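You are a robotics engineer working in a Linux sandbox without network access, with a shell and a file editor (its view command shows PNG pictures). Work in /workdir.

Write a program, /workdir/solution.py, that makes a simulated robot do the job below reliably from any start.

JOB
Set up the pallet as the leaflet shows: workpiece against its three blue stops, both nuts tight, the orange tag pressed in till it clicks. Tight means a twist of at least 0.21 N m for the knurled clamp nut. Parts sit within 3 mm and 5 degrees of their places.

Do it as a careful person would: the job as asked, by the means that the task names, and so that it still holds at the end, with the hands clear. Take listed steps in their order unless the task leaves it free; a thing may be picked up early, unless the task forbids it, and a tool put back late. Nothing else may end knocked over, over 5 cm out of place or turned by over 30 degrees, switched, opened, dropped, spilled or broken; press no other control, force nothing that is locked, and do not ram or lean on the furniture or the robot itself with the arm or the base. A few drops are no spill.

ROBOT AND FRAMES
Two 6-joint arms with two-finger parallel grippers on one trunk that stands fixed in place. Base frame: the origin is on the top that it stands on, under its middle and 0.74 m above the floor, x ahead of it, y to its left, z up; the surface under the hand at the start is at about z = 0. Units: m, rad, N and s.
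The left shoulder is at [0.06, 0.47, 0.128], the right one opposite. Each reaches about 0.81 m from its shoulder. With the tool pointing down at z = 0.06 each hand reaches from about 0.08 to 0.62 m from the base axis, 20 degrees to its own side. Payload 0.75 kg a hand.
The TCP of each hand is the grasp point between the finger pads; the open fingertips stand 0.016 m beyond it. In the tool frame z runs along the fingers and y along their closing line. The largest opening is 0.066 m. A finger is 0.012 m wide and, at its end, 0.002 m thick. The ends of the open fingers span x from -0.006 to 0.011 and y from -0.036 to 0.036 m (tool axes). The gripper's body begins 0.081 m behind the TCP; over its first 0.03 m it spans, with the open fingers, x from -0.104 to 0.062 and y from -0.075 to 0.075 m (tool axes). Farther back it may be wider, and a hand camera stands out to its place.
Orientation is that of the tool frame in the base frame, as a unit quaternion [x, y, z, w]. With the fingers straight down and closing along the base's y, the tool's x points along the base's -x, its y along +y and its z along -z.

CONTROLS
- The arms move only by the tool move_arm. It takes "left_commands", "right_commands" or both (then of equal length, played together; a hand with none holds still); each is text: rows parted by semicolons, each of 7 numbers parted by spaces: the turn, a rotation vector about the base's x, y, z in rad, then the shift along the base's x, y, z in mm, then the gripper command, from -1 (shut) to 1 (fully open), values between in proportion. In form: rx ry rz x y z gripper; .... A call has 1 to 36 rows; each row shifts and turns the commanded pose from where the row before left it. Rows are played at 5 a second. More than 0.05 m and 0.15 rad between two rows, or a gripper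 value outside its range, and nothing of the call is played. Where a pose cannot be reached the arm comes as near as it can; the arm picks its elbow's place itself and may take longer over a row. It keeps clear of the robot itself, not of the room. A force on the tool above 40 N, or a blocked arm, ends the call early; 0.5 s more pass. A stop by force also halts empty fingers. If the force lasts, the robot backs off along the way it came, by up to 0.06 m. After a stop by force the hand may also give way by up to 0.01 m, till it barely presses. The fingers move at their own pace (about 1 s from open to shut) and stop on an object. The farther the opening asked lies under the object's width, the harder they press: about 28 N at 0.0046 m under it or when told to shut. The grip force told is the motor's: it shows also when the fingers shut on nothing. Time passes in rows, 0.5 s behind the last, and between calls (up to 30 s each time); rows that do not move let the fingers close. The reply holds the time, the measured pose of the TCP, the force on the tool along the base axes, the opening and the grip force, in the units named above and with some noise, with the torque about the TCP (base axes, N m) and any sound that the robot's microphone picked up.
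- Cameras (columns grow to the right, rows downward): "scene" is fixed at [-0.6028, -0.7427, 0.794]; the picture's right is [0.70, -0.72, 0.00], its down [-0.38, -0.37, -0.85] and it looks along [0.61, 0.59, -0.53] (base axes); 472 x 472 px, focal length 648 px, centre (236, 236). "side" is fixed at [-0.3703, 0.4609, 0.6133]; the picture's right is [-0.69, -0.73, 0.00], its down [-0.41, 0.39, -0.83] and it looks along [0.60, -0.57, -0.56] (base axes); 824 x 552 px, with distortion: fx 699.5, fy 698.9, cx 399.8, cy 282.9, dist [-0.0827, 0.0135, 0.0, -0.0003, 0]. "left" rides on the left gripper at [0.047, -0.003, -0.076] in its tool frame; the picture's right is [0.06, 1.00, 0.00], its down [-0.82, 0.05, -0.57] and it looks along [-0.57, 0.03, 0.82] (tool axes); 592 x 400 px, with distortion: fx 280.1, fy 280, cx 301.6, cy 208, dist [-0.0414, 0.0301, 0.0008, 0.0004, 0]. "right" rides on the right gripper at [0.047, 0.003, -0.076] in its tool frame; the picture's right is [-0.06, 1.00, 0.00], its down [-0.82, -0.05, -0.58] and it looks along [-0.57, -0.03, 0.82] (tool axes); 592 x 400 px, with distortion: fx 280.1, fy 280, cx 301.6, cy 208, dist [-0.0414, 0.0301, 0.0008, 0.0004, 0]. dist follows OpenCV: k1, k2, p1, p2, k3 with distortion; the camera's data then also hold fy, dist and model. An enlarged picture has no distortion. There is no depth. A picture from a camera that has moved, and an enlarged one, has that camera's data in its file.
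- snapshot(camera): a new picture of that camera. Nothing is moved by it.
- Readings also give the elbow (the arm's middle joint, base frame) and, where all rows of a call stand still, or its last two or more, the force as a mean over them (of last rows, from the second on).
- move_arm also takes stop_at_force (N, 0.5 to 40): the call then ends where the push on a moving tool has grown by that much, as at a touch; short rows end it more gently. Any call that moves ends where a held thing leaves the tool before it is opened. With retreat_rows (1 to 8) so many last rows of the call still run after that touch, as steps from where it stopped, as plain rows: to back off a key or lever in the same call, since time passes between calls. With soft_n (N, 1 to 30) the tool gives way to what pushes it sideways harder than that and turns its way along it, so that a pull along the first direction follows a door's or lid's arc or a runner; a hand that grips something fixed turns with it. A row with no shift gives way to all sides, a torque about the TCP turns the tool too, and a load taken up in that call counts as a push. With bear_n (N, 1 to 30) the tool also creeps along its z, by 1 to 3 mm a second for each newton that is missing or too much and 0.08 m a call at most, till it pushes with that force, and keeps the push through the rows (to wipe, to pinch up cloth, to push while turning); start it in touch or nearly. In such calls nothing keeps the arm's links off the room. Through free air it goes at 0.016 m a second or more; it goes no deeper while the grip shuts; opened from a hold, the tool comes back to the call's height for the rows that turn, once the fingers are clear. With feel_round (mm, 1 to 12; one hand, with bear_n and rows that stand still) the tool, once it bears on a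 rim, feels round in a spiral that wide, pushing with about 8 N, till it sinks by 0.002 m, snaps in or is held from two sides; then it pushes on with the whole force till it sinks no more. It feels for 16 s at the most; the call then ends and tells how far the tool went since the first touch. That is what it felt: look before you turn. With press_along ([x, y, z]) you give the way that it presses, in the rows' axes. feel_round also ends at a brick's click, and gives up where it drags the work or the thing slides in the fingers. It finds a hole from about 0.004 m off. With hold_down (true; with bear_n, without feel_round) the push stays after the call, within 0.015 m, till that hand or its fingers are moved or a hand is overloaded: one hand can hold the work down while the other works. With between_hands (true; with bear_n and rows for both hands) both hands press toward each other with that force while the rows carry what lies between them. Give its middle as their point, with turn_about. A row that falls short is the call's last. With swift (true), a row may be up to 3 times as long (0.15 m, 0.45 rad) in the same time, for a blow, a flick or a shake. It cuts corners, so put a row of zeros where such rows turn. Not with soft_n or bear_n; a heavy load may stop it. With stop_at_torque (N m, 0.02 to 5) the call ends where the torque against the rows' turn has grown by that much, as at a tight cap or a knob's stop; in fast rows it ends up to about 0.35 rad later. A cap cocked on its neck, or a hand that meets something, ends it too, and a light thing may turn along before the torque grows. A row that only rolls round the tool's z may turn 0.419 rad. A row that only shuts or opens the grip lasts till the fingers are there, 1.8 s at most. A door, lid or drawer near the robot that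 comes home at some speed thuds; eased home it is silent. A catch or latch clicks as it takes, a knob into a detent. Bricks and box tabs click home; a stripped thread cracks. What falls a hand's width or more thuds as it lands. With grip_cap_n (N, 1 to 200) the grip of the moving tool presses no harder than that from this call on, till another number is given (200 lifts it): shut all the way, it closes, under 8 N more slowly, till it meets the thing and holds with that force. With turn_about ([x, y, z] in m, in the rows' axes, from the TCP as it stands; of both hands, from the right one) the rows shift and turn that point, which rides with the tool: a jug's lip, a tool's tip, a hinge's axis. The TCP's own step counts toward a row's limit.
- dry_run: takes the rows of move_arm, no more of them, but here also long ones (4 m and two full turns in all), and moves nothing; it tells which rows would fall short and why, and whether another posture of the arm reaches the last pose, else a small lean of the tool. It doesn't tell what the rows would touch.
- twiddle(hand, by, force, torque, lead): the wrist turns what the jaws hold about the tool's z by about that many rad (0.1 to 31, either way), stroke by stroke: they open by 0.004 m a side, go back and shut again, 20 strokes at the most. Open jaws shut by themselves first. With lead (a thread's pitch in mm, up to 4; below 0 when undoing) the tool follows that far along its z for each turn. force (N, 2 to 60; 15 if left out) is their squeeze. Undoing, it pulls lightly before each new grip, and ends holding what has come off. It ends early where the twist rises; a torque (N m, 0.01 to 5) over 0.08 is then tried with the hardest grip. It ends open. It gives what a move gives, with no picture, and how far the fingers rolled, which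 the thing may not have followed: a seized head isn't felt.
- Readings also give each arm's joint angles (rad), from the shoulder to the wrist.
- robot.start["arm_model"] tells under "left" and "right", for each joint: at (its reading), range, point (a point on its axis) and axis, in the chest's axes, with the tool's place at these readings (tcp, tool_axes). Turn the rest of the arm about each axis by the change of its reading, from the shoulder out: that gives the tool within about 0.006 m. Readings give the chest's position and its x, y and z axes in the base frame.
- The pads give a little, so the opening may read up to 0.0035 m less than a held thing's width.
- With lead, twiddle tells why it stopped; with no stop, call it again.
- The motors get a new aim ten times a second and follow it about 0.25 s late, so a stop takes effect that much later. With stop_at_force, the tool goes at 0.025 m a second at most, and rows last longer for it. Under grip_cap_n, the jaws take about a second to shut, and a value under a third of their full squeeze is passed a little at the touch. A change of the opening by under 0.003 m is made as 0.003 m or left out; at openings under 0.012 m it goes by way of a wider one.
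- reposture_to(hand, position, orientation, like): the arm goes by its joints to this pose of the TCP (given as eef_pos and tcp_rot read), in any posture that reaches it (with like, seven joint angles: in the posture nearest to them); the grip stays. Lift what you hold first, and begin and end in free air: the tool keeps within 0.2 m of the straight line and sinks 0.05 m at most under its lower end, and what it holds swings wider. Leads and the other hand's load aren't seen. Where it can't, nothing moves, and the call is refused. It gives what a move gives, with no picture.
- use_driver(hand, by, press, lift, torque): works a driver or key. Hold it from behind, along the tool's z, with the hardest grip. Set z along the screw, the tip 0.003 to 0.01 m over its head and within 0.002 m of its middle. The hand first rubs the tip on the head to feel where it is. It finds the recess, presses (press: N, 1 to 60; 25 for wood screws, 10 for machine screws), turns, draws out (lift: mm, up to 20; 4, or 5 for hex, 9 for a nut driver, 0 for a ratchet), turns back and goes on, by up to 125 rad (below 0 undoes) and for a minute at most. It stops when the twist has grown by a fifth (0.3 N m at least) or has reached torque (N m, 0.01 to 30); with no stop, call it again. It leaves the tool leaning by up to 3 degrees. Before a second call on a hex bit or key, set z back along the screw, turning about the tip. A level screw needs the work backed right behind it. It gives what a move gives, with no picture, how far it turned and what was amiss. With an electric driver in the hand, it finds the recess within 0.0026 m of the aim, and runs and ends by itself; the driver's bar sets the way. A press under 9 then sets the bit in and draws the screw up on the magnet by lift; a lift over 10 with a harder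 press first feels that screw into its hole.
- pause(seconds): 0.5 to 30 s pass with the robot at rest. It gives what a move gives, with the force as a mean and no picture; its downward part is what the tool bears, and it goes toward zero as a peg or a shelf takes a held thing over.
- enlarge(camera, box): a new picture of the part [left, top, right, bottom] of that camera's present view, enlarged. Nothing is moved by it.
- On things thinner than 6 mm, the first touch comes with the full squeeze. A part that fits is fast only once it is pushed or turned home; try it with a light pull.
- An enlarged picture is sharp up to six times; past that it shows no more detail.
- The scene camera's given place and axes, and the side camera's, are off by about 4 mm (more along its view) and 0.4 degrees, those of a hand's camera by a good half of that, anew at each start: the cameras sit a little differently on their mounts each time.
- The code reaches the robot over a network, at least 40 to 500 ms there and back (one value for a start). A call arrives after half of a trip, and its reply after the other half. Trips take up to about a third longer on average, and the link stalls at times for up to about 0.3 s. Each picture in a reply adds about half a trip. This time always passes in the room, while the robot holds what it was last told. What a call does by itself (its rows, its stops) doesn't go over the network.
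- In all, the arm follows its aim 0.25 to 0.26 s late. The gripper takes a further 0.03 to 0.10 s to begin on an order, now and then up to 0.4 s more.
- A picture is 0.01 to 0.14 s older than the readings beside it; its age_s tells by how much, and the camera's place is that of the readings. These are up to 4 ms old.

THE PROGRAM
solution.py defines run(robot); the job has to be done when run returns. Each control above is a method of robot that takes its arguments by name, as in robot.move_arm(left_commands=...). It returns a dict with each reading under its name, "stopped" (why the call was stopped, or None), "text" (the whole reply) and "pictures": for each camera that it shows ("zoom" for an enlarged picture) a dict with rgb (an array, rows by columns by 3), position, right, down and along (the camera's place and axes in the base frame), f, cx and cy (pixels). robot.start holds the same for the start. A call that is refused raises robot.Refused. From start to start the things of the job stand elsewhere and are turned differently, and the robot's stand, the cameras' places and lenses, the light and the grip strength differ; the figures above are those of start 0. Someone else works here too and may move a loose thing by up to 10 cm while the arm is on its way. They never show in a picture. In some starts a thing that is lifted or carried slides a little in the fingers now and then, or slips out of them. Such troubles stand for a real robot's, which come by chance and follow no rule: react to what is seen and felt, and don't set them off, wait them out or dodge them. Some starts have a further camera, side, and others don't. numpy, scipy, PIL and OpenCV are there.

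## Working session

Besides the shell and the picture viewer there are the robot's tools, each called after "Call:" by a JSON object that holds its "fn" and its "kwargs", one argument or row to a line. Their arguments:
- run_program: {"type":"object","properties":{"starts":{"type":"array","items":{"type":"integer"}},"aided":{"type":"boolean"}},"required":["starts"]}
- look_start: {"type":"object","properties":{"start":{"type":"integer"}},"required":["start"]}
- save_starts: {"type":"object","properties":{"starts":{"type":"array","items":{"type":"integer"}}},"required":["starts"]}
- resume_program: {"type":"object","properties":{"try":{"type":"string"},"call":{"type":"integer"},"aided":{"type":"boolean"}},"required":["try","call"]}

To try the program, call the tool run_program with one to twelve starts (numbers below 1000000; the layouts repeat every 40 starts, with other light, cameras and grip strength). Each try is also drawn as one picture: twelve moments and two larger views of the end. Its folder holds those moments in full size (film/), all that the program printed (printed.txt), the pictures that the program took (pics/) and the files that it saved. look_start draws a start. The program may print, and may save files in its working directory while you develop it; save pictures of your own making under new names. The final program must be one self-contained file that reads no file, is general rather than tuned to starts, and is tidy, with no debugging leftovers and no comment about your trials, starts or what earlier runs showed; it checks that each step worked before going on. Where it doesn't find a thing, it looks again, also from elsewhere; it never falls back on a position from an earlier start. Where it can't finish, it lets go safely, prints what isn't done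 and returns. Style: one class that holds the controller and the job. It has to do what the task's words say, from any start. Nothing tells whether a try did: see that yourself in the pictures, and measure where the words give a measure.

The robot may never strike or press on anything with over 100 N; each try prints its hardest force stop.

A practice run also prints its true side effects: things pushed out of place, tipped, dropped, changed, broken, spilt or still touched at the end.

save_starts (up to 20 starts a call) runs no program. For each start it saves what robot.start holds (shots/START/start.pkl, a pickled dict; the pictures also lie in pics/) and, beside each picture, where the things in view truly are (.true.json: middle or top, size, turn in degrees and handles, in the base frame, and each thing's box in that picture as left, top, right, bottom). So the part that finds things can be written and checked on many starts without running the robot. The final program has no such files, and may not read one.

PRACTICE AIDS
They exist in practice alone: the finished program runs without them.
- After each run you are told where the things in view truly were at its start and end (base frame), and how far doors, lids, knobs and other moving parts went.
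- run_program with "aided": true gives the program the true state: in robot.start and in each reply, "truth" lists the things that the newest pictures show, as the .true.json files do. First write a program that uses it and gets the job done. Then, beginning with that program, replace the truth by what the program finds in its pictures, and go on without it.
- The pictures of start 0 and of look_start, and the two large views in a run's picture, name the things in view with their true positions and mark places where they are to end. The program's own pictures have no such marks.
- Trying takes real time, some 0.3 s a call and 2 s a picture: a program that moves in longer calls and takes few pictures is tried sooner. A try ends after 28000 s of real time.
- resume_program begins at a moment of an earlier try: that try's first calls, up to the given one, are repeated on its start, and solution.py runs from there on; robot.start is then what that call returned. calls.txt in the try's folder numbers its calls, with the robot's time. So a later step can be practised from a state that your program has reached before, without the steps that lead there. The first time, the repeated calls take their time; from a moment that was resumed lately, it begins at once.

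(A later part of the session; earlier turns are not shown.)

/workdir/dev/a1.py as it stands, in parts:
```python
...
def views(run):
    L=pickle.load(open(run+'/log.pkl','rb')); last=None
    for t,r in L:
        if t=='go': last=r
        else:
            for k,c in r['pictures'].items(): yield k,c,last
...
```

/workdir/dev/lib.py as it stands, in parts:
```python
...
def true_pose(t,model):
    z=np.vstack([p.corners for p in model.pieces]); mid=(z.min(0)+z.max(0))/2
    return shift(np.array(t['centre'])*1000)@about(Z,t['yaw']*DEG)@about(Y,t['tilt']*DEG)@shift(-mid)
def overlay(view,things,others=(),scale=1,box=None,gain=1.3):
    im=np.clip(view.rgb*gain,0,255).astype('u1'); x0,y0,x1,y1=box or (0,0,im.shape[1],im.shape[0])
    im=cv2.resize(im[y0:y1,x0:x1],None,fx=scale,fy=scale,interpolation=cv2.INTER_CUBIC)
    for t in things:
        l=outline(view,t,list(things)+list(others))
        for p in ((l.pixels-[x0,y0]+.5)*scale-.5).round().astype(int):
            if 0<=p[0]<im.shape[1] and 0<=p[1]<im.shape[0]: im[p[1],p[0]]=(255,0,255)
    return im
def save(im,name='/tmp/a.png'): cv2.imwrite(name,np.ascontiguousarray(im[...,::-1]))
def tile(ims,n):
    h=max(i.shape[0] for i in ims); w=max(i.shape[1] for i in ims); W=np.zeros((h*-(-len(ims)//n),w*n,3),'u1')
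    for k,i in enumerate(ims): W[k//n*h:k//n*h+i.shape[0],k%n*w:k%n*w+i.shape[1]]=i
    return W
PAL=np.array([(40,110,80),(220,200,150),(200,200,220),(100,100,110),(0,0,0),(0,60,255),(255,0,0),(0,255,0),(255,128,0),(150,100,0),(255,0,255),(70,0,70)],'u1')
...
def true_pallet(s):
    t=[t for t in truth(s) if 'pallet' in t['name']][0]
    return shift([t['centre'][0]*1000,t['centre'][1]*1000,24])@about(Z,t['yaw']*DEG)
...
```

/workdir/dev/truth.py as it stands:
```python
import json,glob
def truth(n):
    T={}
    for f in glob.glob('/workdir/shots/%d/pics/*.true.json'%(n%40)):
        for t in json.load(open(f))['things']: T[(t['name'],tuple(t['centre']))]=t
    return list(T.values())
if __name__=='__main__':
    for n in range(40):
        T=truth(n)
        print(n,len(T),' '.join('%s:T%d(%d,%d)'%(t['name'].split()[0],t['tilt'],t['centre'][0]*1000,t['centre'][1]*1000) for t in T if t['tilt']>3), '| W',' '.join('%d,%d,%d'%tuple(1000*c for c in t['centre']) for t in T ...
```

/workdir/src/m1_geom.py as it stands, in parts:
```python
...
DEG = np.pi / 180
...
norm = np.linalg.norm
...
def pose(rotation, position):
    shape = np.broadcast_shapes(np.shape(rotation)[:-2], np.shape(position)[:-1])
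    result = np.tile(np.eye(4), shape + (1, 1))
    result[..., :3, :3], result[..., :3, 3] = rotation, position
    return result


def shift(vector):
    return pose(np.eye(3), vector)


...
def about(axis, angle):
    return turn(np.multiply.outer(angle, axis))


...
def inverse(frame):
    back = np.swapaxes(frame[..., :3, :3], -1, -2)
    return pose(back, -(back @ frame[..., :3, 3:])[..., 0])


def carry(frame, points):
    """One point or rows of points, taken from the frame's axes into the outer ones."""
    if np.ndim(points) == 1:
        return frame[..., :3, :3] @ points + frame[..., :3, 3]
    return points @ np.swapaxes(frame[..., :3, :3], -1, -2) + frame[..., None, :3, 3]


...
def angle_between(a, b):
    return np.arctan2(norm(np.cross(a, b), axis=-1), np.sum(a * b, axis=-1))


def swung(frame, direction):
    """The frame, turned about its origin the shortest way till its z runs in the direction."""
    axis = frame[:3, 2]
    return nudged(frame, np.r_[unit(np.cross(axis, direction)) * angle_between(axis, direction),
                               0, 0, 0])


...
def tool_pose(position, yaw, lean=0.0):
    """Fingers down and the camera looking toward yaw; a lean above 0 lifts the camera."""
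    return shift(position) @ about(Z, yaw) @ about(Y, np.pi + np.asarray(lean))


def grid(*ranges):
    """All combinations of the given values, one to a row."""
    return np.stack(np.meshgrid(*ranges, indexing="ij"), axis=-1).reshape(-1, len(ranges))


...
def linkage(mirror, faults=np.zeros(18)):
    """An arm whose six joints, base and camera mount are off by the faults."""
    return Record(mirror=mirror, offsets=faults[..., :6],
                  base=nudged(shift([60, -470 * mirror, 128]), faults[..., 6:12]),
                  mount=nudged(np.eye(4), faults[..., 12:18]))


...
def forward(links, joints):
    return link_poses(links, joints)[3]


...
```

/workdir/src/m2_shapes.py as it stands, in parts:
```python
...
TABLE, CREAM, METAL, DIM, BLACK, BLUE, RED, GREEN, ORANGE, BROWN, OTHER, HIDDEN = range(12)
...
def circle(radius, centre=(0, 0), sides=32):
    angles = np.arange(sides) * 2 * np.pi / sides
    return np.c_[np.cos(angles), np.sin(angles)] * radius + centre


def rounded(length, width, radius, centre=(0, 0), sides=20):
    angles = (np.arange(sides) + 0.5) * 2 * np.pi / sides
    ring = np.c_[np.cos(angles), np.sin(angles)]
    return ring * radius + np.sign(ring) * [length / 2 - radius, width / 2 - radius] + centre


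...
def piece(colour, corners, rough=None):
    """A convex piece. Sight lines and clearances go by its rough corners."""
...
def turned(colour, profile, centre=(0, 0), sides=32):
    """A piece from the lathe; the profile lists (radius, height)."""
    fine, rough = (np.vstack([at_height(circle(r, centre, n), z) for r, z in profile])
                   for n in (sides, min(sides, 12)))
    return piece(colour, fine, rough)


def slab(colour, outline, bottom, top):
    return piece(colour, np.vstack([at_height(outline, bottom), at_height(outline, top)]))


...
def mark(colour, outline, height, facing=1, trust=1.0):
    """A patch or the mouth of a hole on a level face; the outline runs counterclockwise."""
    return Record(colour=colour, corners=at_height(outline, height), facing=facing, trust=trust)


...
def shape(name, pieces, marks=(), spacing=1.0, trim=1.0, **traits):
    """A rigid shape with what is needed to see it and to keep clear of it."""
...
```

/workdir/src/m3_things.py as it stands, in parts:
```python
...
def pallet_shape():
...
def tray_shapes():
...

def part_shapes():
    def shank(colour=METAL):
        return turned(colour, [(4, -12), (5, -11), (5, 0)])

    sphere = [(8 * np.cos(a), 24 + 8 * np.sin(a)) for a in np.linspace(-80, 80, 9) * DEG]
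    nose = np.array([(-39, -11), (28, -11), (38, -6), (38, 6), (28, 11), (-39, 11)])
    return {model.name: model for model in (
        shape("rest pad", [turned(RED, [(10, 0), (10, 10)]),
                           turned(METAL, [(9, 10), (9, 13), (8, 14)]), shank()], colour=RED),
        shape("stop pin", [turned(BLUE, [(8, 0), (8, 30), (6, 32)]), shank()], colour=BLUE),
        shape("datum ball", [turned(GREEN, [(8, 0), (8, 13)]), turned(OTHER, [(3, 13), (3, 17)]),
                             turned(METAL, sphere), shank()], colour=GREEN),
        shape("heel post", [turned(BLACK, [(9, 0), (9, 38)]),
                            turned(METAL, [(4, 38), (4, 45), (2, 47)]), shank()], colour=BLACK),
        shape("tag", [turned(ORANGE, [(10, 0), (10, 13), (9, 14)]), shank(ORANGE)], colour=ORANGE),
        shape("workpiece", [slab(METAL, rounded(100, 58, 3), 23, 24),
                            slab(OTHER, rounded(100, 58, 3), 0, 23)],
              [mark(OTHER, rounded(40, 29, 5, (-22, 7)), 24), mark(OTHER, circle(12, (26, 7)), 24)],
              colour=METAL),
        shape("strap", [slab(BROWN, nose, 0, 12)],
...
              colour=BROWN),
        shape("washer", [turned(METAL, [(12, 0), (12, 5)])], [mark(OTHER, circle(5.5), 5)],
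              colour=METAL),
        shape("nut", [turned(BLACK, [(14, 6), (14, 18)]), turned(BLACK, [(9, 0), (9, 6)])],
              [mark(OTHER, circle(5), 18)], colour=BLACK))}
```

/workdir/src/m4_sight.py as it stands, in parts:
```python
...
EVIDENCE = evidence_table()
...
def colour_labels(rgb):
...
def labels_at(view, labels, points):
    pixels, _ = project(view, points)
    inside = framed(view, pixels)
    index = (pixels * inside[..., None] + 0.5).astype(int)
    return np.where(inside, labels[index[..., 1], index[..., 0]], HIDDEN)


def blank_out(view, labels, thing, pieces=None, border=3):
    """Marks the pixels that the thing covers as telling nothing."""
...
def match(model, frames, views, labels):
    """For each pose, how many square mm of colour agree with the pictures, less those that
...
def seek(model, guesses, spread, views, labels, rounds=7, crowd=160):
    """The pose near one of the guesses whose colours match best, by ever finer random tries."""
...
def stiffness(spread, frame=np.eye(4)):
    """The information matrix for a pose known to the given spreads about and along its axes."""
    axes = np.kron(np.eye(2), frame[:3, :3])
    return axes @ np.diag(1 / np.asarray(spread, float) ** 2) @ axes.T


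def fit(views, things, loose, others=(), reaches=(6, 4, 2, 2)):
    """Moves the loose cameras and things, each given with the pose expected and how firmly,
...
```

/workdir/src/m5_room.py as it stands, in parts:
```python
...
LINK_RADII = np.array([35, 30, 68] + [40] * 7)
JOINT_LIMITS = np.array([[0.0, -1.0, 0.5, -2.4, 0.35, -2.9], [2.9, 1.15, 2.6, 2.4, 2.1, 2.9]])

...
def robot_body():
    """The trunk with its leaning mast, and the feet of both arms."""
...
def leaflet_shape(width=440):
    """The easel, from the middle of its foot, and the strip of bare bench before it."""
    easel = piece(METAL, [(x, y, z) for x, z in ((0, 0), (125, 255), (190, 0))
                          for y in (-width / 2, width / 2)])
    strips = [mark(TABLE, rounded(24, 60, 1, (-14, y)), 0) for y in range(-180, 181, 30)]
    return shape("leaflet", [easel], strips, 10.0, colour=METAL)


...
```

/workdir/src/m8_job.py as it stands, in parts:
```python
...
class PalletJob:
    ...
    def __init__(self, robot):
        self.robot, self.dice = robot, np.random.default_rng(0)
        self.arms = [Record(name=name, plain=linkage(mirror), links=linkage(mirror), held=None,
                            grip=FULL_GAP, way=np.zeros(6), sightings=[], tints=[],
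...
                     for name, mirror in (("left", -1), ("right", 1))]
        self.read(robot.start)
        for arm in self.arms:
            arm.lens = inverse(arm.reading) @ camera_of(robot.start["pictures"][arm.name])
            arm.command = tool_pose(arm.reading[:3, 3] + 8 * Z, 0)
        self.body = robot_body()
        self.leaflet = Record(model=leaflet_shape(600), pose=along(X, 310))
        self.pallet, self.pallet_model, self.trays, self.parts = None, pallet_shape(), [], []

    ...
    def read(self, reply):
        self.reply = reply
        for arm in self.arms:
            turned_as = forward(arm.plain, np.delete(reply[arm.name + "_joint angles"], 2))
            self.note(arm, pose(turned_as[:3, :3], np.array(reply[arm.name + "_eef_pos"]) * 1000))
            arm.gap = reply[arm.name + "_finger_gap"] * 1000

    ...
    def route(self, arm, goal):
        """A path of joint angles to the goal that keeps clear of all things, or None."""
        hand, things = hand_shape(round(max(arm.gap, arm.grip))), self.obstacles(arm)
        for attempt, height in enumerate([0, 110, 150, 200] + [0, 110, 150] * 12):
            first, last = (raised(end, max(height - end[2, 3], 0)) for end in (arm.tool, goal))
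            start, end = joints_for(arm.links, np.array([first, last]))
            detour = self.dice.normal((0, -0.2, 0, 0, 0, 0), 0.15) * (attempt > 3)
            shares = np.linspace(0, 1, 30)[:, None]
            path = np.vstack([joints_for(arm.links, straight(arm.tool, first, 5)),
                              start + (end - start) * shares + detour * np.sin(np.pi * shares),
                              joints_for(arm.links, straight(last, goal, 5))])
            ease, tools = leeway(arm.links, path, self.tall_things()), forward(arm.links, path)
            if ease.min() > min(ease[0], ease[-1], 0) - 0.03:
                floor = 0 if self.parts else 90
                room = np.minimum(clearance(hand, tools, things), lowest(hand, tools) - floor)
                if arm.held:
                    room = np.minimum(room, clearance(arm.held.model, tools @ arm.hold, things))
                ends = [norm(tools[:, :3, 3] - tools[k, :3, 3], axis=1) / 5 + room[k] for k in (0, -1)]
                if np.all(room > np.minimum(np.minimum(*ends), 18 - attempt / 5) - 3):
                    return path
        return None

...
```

```bash
cd /workdir && python3 - <<'E'
s=open('/workdir/src/m8_job.py').read()
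s=s.replace("home=tool_pose([325, -320 * mirror, 165], 30 * DEG * mirror))","home=forward(linkage(mirror), PARKED))")
s=s.replace("ZONES =","PARKED = np.array([0.4, 0.03, 1.25, 0, 1.85, 0])\nZONES =",1)
s=s.replace("self.dice.normal((0, -0.2, 0, 0, 0, 0), 0.15)","self.dice.normal((0, 0, -0.25, 0, 0.1, 0), 0.15)")
s=s.replace("min(ease[0], ease[-1], 0) - 0.03","min(ease[0], ease[-1], 0) - 0.01")
open('/workdir/src/m8_job.py','w').write(s)
s=open('/workdir/src/m5_room.py').read()
s=s.replace("[2.9, 1.15, 2.6, 2.4, 2.1, 2.9]","[2.9, 1.15, 2.75, 2.4, 2.1, 2.9]")
open('/workdir/src/m5_room.py','w').write(s)
E
cat > src/m6_find.py <<'E'


# ---------------------------------------------------------------- finding things

BENCH = np.array([[-120, -450], [450, 450]])


def colour_places(colour, views, labels, heights, apart, count):
    """Places where most of the views agree on the colour, the likeliest first."""
    dice, points = np.random.default_rng(0), []
    for view, picture in zip(views, labels):
        pixels = np.argwhere(picture == colour)[:, ::-1]
        pixels = pixels[dice.permutation(len(pixels))[:2500]]
        rays = np.c_[(pixels - view.centre) / view.focal, np.ones(len(pixels))] @ view.pose[:3, :3].T
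        depth = (dice.uniform(*heights, len(rays)) - view.pose[2, 3]) / np.minimum(rays[:, 2], -1e-3)
        points.append((view.pose[:3, 3] + rays * depth[:, None])[depth < 450])
    points = np.vstack(points)
    points = points[np.all((points[:, :2] > BENCH[0]) & (points[:, :2] < BENCH[1]), axis=1)]
    votes = sum(EVIDENCE[colour, labels_at(view, picture, points)]
                for view, picture in zip(views, labels))
    places = []
    while len(places) < count and len(points) and votes.max() >= 2:
        near = norm(points - points[votes.argmax()], axis=1) < apart
        places.append(points[near & (votes > 0.7 * votes.max())].mean(axis=0))
        points, votes = points[~near], votes[~near]
    return places


def views_on(point, views, labels, count=8):
    """The nearest views that show the point, and their labels."""
    sizes = [view.focal / norm(point - view.pose[:3, 3]) * (labels_at(view, view.labels, point) != HIDDEN)
             for view in views]
    best = [k for k in np.argsort(sizes)[::-1][:count] if sizes[k] > 0.55]
    return [views[k] for k in best], [labels[k] for k in best]


def find_board(model, views, labels, guesses, reach):
    """A tray or the easel, level and near one of the guesses."""
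    board = Record(model=model, pose=seek(model, guesses, np.array([0, 0, 0.15, reach, reach, 0]),
                                          views, labels, 10))
    fit(views, [board], [(board, board.pose, stiffness([1e-4, 1e-4, 0.02, 3, 3, 0.01]))])
    return board


def find_trays(models, views):
    """The pin tray on the left and the clamp tray on the right."""
    labels, trays = [view.labels for view in views], []
    for model, side in zip(models, (1, -1)):
        places = colour_places(CREAM, views, labels, [model.height] * 2, 45, 30)
        guesses = [shift(place) @ about(Z, yaw * DEG) for place in places
                   if place[1] * side > 60 and place[0] < 330 for yaw in range(0, 360, 45)]
        if guesses:
            trays.append(find_board(model, views, labels, np.array(guesses), 25))
    return trays


def unexplained(view, things):
    """The view's labels without the pixels that the things account for."""
    labels = view.labels.copy()
    for thing in things:
        for item in thing.model.pieces:
            covered = labels.copy()
            blank_out(view, covered, thing, [item], round(view.focal / 90))
            own = {METAL: (METAL, DIM, TABLE), CREAM: (METAL,)}.get(item.colour)
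            if thing.model.name in ("pallet", "pin tray", "clamp tray") and own:
                covered = np.where(np.isin(labels, own), covered, labels)
            labels = covered
    return labels


def settled(frame):
    """A pose that is nearly upright or upside down, made exactly so, and how far to trust it."""
    if abs(frame[2, 2]) > np.cos(14 * DEG):
        return swung(frame, Z * np.sign(frame[2, 2])), [2e-3, 2e-3, 0.1, 2, 2, 2]
    return frame, [0.1, 0.1, 0.1, 2, 2, 2]


def examine(model, guesses, spread, views, labels, others):
    """The part that fits the views best near the guesses, told apart from its look-alike poses."""
    first, found = seek(model, guesses, np.array(spread), views, labels), []
    for twin in [np.eye(4)] + model.twins:
        frame = seek(model, first @ twin, np.array(spread) / 3, views, labels, 4, 100)
        frame, spread_now = settled(frame)
        part = Record(model=model, pose=frame)
        fit(views, [part], [(part, frame, stiffness(spread_now))], others, (5, 3, 2))
        score, seen = match(model, part.pose[None], views, labels)
        part.agreement = score[0] / (seen[0] + 40)
        found.append(part)
    return max(found, key=lambda part: part.support + part.agreement)


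def find_parts(models, views, known):
    """Loose parts of the given shapes, each of which is listed as often as it is missing."""
    labels, parts = [unexplained(view, known) for view in views], []
    for model in {model.name: model for model in models}.values():
        count, found = sum(other is model for other in models), []
        for place in colour_places(model.colour, views, labels, (2, 50), model.radius, count + 4):
            near, pictures = views_on(place, views, labels)
            if len(near) >= 2:
                part = examine(model, shift(place) @ model.rests, [0.2] * 3 + [model.radius / 5] * 3,
                               near, pictures, known + parts)
                found.append(part)
        found.sort(key=lambda part: -part.support - part.agreement)
        for part in found:
            part.ok = False
            if count and all(norm(heart(part) - heart(other)) > 12 for other in parts) \
                    and part.agreement > 0.3 and part.support > 0.3:
                count -= 1
                parts.append(part)
                part.ok = True
                for view, picture in zip(views, labels):
                    blank_out(view, picture, part, border=round(view.focal / 90))
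        DEBUG.extend(found)
    return parts


DEBUG = []


def heart(thing):
    return carry(thing.pose, thing.model.heart)
E
python3 - <<'E'
s=open('/workdir/src/m3_things.py').read()
a=s.index("def part_shapes")
s=s[:a]+'''def part_shape(name, colour, pieces, marks=(), flat=False, **traits):
    """A loose part. Its origin is the middle of its seat, and its z points up once it is fitted.
    It is sought in each way that it may rest, about the heart of its main piece."""
    heart = pieces[0].centre
    angles = grid(np.arange(0, 360, 30), [0] if flat else [55, 90])
    angles = np.vstack([angles] + [[(0, 0), (0, 180)]] * (not flat)) * DEG
    rests = about(Z, angles[:, 0]) @ about(Y, angles[:, 1]) @ shift(-heart)
    twins = [shift(heart) @ about(Z if flat else Y, np.pi) @ shift(-heart)]
    return shape(name, pieces, marks, colour=colour, heart=heart, rests=rests, twins=twins,
                 flat=flat, **traits)


def part_shapes():
    def shank(colour=METAL):
        return turned(colour, [(4, -12), (5, -11), (5, 0)])

    sphere = [(7.5 * np.cos(a), 24.5 + 7.5 * np.sin(a)) for a in np.linspace(-80, 80, 9) * DEG]
    nose = np.array([(-39, -11), (28, -11), (38, -6), (38, 6), (28, 11), (-39, 11)])
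    return {model.name: model for model in (
        part_shape("workpiece", METAL, [slab(METAL, rounded(100, 58, 3), 23, 24),
                                        slab(OTHER, rounded(100, 58, 3), 0, 23)],
                   [mark(OTHER, rounded(40, 29, 5, (-22, 7)), 24),
                    mark(OTHER, circle(12, (26, 7)), 24)], flat=True),
        part_shape("strap", BROWN, [slab(BROWN, nose, 0, 12)],
                   [mark(OTHER, circle(6.3), 12), mark(OTHER, circle(5.3, (-30, 0)), 12)], flat=True),
        part_shape("stop pin", BLUE, [turned(BLUE, [(8, 0), (8, 30), (6, 32)]), shank()]),
        part_shape("rest pad", RED, [turned(RED, [(10, 0), (10, 10)]),
                                     turned(METAL, [(9, 10), (9, 13), (8, 14)]), shank()]),
        part_shape("datum ball", GREEN, [turned(GREEN, [(8, 0), (8, 13)]),
                                         turned(OTHER, [(3, 13), (3, 17)]), turned(METAL, sphere),
                                         shank()]),
        part_shape("tag", ORANGE, [turned(ORANGE, [(10, 0), (10, 13), (9, 14)]), shank(ORANGE)]),
        part_shape("heel post", BLACK, [turned(BLACK, [(9, 0), (9, 38)]),
                                        turned(METAL, [(4, 38), (4, 45), (2, 47)]), shank()]),
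        part_shape("nut", BLACK, [turned(BLACK, [(14, 6), (14, 18)]),
                                  turned(BLACK, [(9, 0), (9, 6)])], [mark(OTHER, circle(5), 18)]),
        part_shape("washer", METAL, [turned(METAL, [(12, 0), (12, 5)])],
                   [mark(OTHER, circle(5.5), 5)]))}
'''
open('/workdir/src/m3_things.py','w').write(s)
E
cat >> dev/lib.py <<'E'
NAME={'aluminium workpiece':'workpiece','strap clamp':'strap','thick washer':'washer'}
COUNT={'workpiece':1,'strap':2,'stop pin':3,'rest pad':3,'datum ball':2,'tag':1,'heel post':2,'nut':2,'washer':2}
def load_run(run,s):
    L=pickle.load(open('/workdir/runs/%s_start%d/log.pkl'%(run,s),'rb'))
    for v in L['views']:
        hid=v.labels==HIDDEN; v.rgb=v.rgb.astype('f4'); v.labels=colour_labels(v.rgb); v.labels[hid]=HIDDEN
    return L
E
cat > dev/d1.py <<'E'
exec(open('/workdir/dev/lib.py').read())
S=part_shapes(); P=pallet_shape(); TR=tray_shapes(); LF=leaflet_shape(); out={}
run=sys.argv[1]
for s in map(int,sys.argv[2:]):
    L=load_run(run,s); V=L['views']; pal=Record(model=P,pose=L['pallet']); t0=time.time()
    trays=find_trays(TR,V); leaf=find_board(LF,V,[v.labels for v in V],shift(grid([320,360],[-40,0,40],[0])),20); t1=time.time()
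    DEBUG.clear(); parts=find_parts([m for n,m in S.items() for _ in range(COUNT[n])],V,[pal,leaf]+trays+robot_body()); t2=time.time()
    W=true_pallet(s)@inverse(pal.pose)
    print('==',s,'t %.1f %.1f'%(t1-t0,t2-t1),[((W@t.pose)[:2,3].round().tolist(),round(np.arctan2(t.pose[1,0],t.pose[0,0])/DEG),round(t.support,2)) for t in trays+[leaf]])
    T=[t for t in truth(s) if 'pallet' not in t['name']]; last=None
    for p in DEBUG:
        F=W@p.pose; c=carry(F,p.model.centre); tilt=angle_between(F[:3,2],Z)/DEG
        m=[t for t in T if NAME.get(t['name'],t['name'])==p.model.name and norm(np.array(t['centre'])*1000-c)<20]
        if p.model.name!=last: print(('\n' if last else '')+p.model.name[:5],end=': '); last=p.model.name
        if not p.ok and p.agreement<.15 and not m: continue
        if m:
            G=true_pose(m[0],p.model)@about(Z,np.pi/2*(p.model.name=='strap')); k=0 if p.model.flat else 2
            d='e%.1f/%d'%(norm(np.array(m[0]['centre'])*1000-c),angle_between(G[:3,k],F[:3,k])/DEG)
        else: d='(%d,%d,%d)T%d'%(*c,tilt)
        print('%s%s a%.2f s%.2f'%('' if p.ok else 'x',d,p.agreement,p.support),end=' | ')
    print(); out[s]=(pal,leaf,trays,parts)
    pickle.dump([(t.model.name,t.pose) for t in [pal,leaf]+trays+parts],open('/tmp/found_%d.pkl'%s,'wb'))
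E
python3 dev/d1.py 014 5 23
```

```text
== 5 t 7.2 13.9 [([174.0, 175.0], 180, np.float64(0.39)), ([113.0, -262.0], -3, np.float64(0.48)), ([336.0, 4.0], -4, np.float64(0.07))]
workp: e1.1/0 a0.62 s0.83 | 
strap: (192,-26,13)T0 a0.41 s0.38 | x(187,37,18)T20 a0.58 s0.13 | x(149,-45,13)T29 a0.54 s0.09 | x(149,-27,19)T14 a0.47 s0.13 | x(150,-138,17)T0 a0.20 s0.33 | x(148,33,22)T0 a0.29 s0.08 | 
stop : e2.0/0 a0.73 s0.94 | xe2.0/0 a0.72 s0.94 | e1.0/0 a0.63 s0.80 | xe1.0/0 a0.60 s0.79 | e1.0/0 a0.50 s0.73 | xe1.0/0 a0.44 s0.70 | xe1.1/0 a0.37 s0.70 | 
rest : e1.2/89 a0.54 s0.71 | e1.9/0 a0.49 s0.75 | xe1.9/0 a0.49 s0.75 | xe1.2/88 a0.52 s0.70 | xe1.0/88 a0.53 s0.66 | e1.2/1 a0.31 s0.76 | xe0.7/4 a0.26 s0.79 | 
datum: e1.6/88 a0.33 s0.56 | xe6.8/179 a-0.05 s0.52 | xe16.0/69 a0.05 s0.30 | 
tag: 
heel : (178,10,9)T111 a0.93 s0.60 | e1.5/0 a0.44 s0.73 | x(91,54,9)T117 a0.78 s0.27 | x(207,-129,15)T103 a0.73 s0.16 | x(201,-61,14)T88 a0.59 s0.18 | x(207,41,10)T115 a0.47 s0.19 | 
nut: (105,-188,20)T2 a0.61 s0.76 | (206,44,10)T65 a0.81 s0.42 | x(171,-47,11)T130 a0.74 s0.33 | x(88,46,19)T121 a0.90 s0.14 | x(201,-136,18)T56 a0.71 s0.21 | x(208,-64,14)T100 a0.64 s0.11 | 
washe: (325,-201,11)T24 a0.73 s0.43 | (319,-190,14)T86 a0.59 s0.38 | x(320,-199,9)T96 a0.62 s0.34 | x(108,100,41)T60 a0.18 s0.40 | 
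== 23 t 5.4 10.8 [([175.0, 175.0], 0, np.float64(0.4)), ([140.0, -268.0], 172, np.float64(0.48)), ([360.0, -53.0], -4, np.float64(0.18))]
workp: e1.2/0 a0.88 s0.85 | xe1.2/0 a0.84 s0.80 | 
strap: e1.4/0 a0.93 s0.77 | xe1.4/0 a0.93 s0.76 | x(202,-10,18)T0 a0.73 s0.06 | x(136,-18,16)T11 a0.45 s0.26 | x(201,20,22)T34 a0.49 s0.11 | x(174,-14,16)T0 a0.34 s0.00 | 
stop : e1.4/0 a0.73 s0.86 | xe1.2/0 a0.69 s0.86 | e1.3/0 a0.68 s0.85 | xe1.4/0 a0.66 s0.87 | e1.2/0 a0.66 s0.85 | xe1.0/0 a0.64 s0.84 | xe1.2/0 a0.56 s0.82 | 
rest : e1.1/0 a0.55 s0.69 | e1.2/0 a0.40 s0.81 | xe1.2/0 a0.39 s0.81 | e0.7/11 a0.48 s0.71 | xe1.1/10 a0.46 s0.72 | xe7.4/120 a0.44 s0.38 | xe3.2/38 a0.42 s0.38 | 
datum: xe2.3/89 a0.25 s0.63 | xe2.0/0 a0.05 s0.71 | 
tag: 
heel : e1.5/0 a0.38 s0.86 | e1.0/0 a0.47 s0.62 | x(225,-31,9)T115 a0.73 s0.26 | x(209,-84,17)T74 a0.86 s0.10 | x(260,3,18)T102 a0.68 s0.10 | x(108,-178,6)T49 a0.36 s0.25 | 
nut: (107,-173,8)T0 a0.47 s0.71 | x(107,-173,8)T0 a0.44 s0.71 | x(222,-28,18)T114 a0.90 s0.19 | x(215,42,15)T83 a0.88 s0.20 | x(177,-89,20)T43 a0.85 s0.20 | x(257,0,19)T114 a0.90 s0.09 | 
washe: x(374,172,17)T112 a0.79 s0.28 | (23,-380,10)T179 a0.60 s0.38 | x(19,-382,11)T159 a0.64 s0.19 | 
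```

```bash
cd /workdir && rm -f /tmp/a.png; python3 - <<'E'
exec(open('/workdir/dev/lib.py').read())
V=load_run('014',5)['views']; ims=[]
for k in (1,6,9): ims.append(overlay(V[k],[]))
for k in (1,6,9): ims.append(PAL[V[k].labels])
for k in (13,18,21): ims.append(overlay(V[k],[]))
for k in (13,18,21): ims.append(PAL[V[k].labels])
save(tile([i[:290] for i in ims],3))
E
```

```text
(no output)
```

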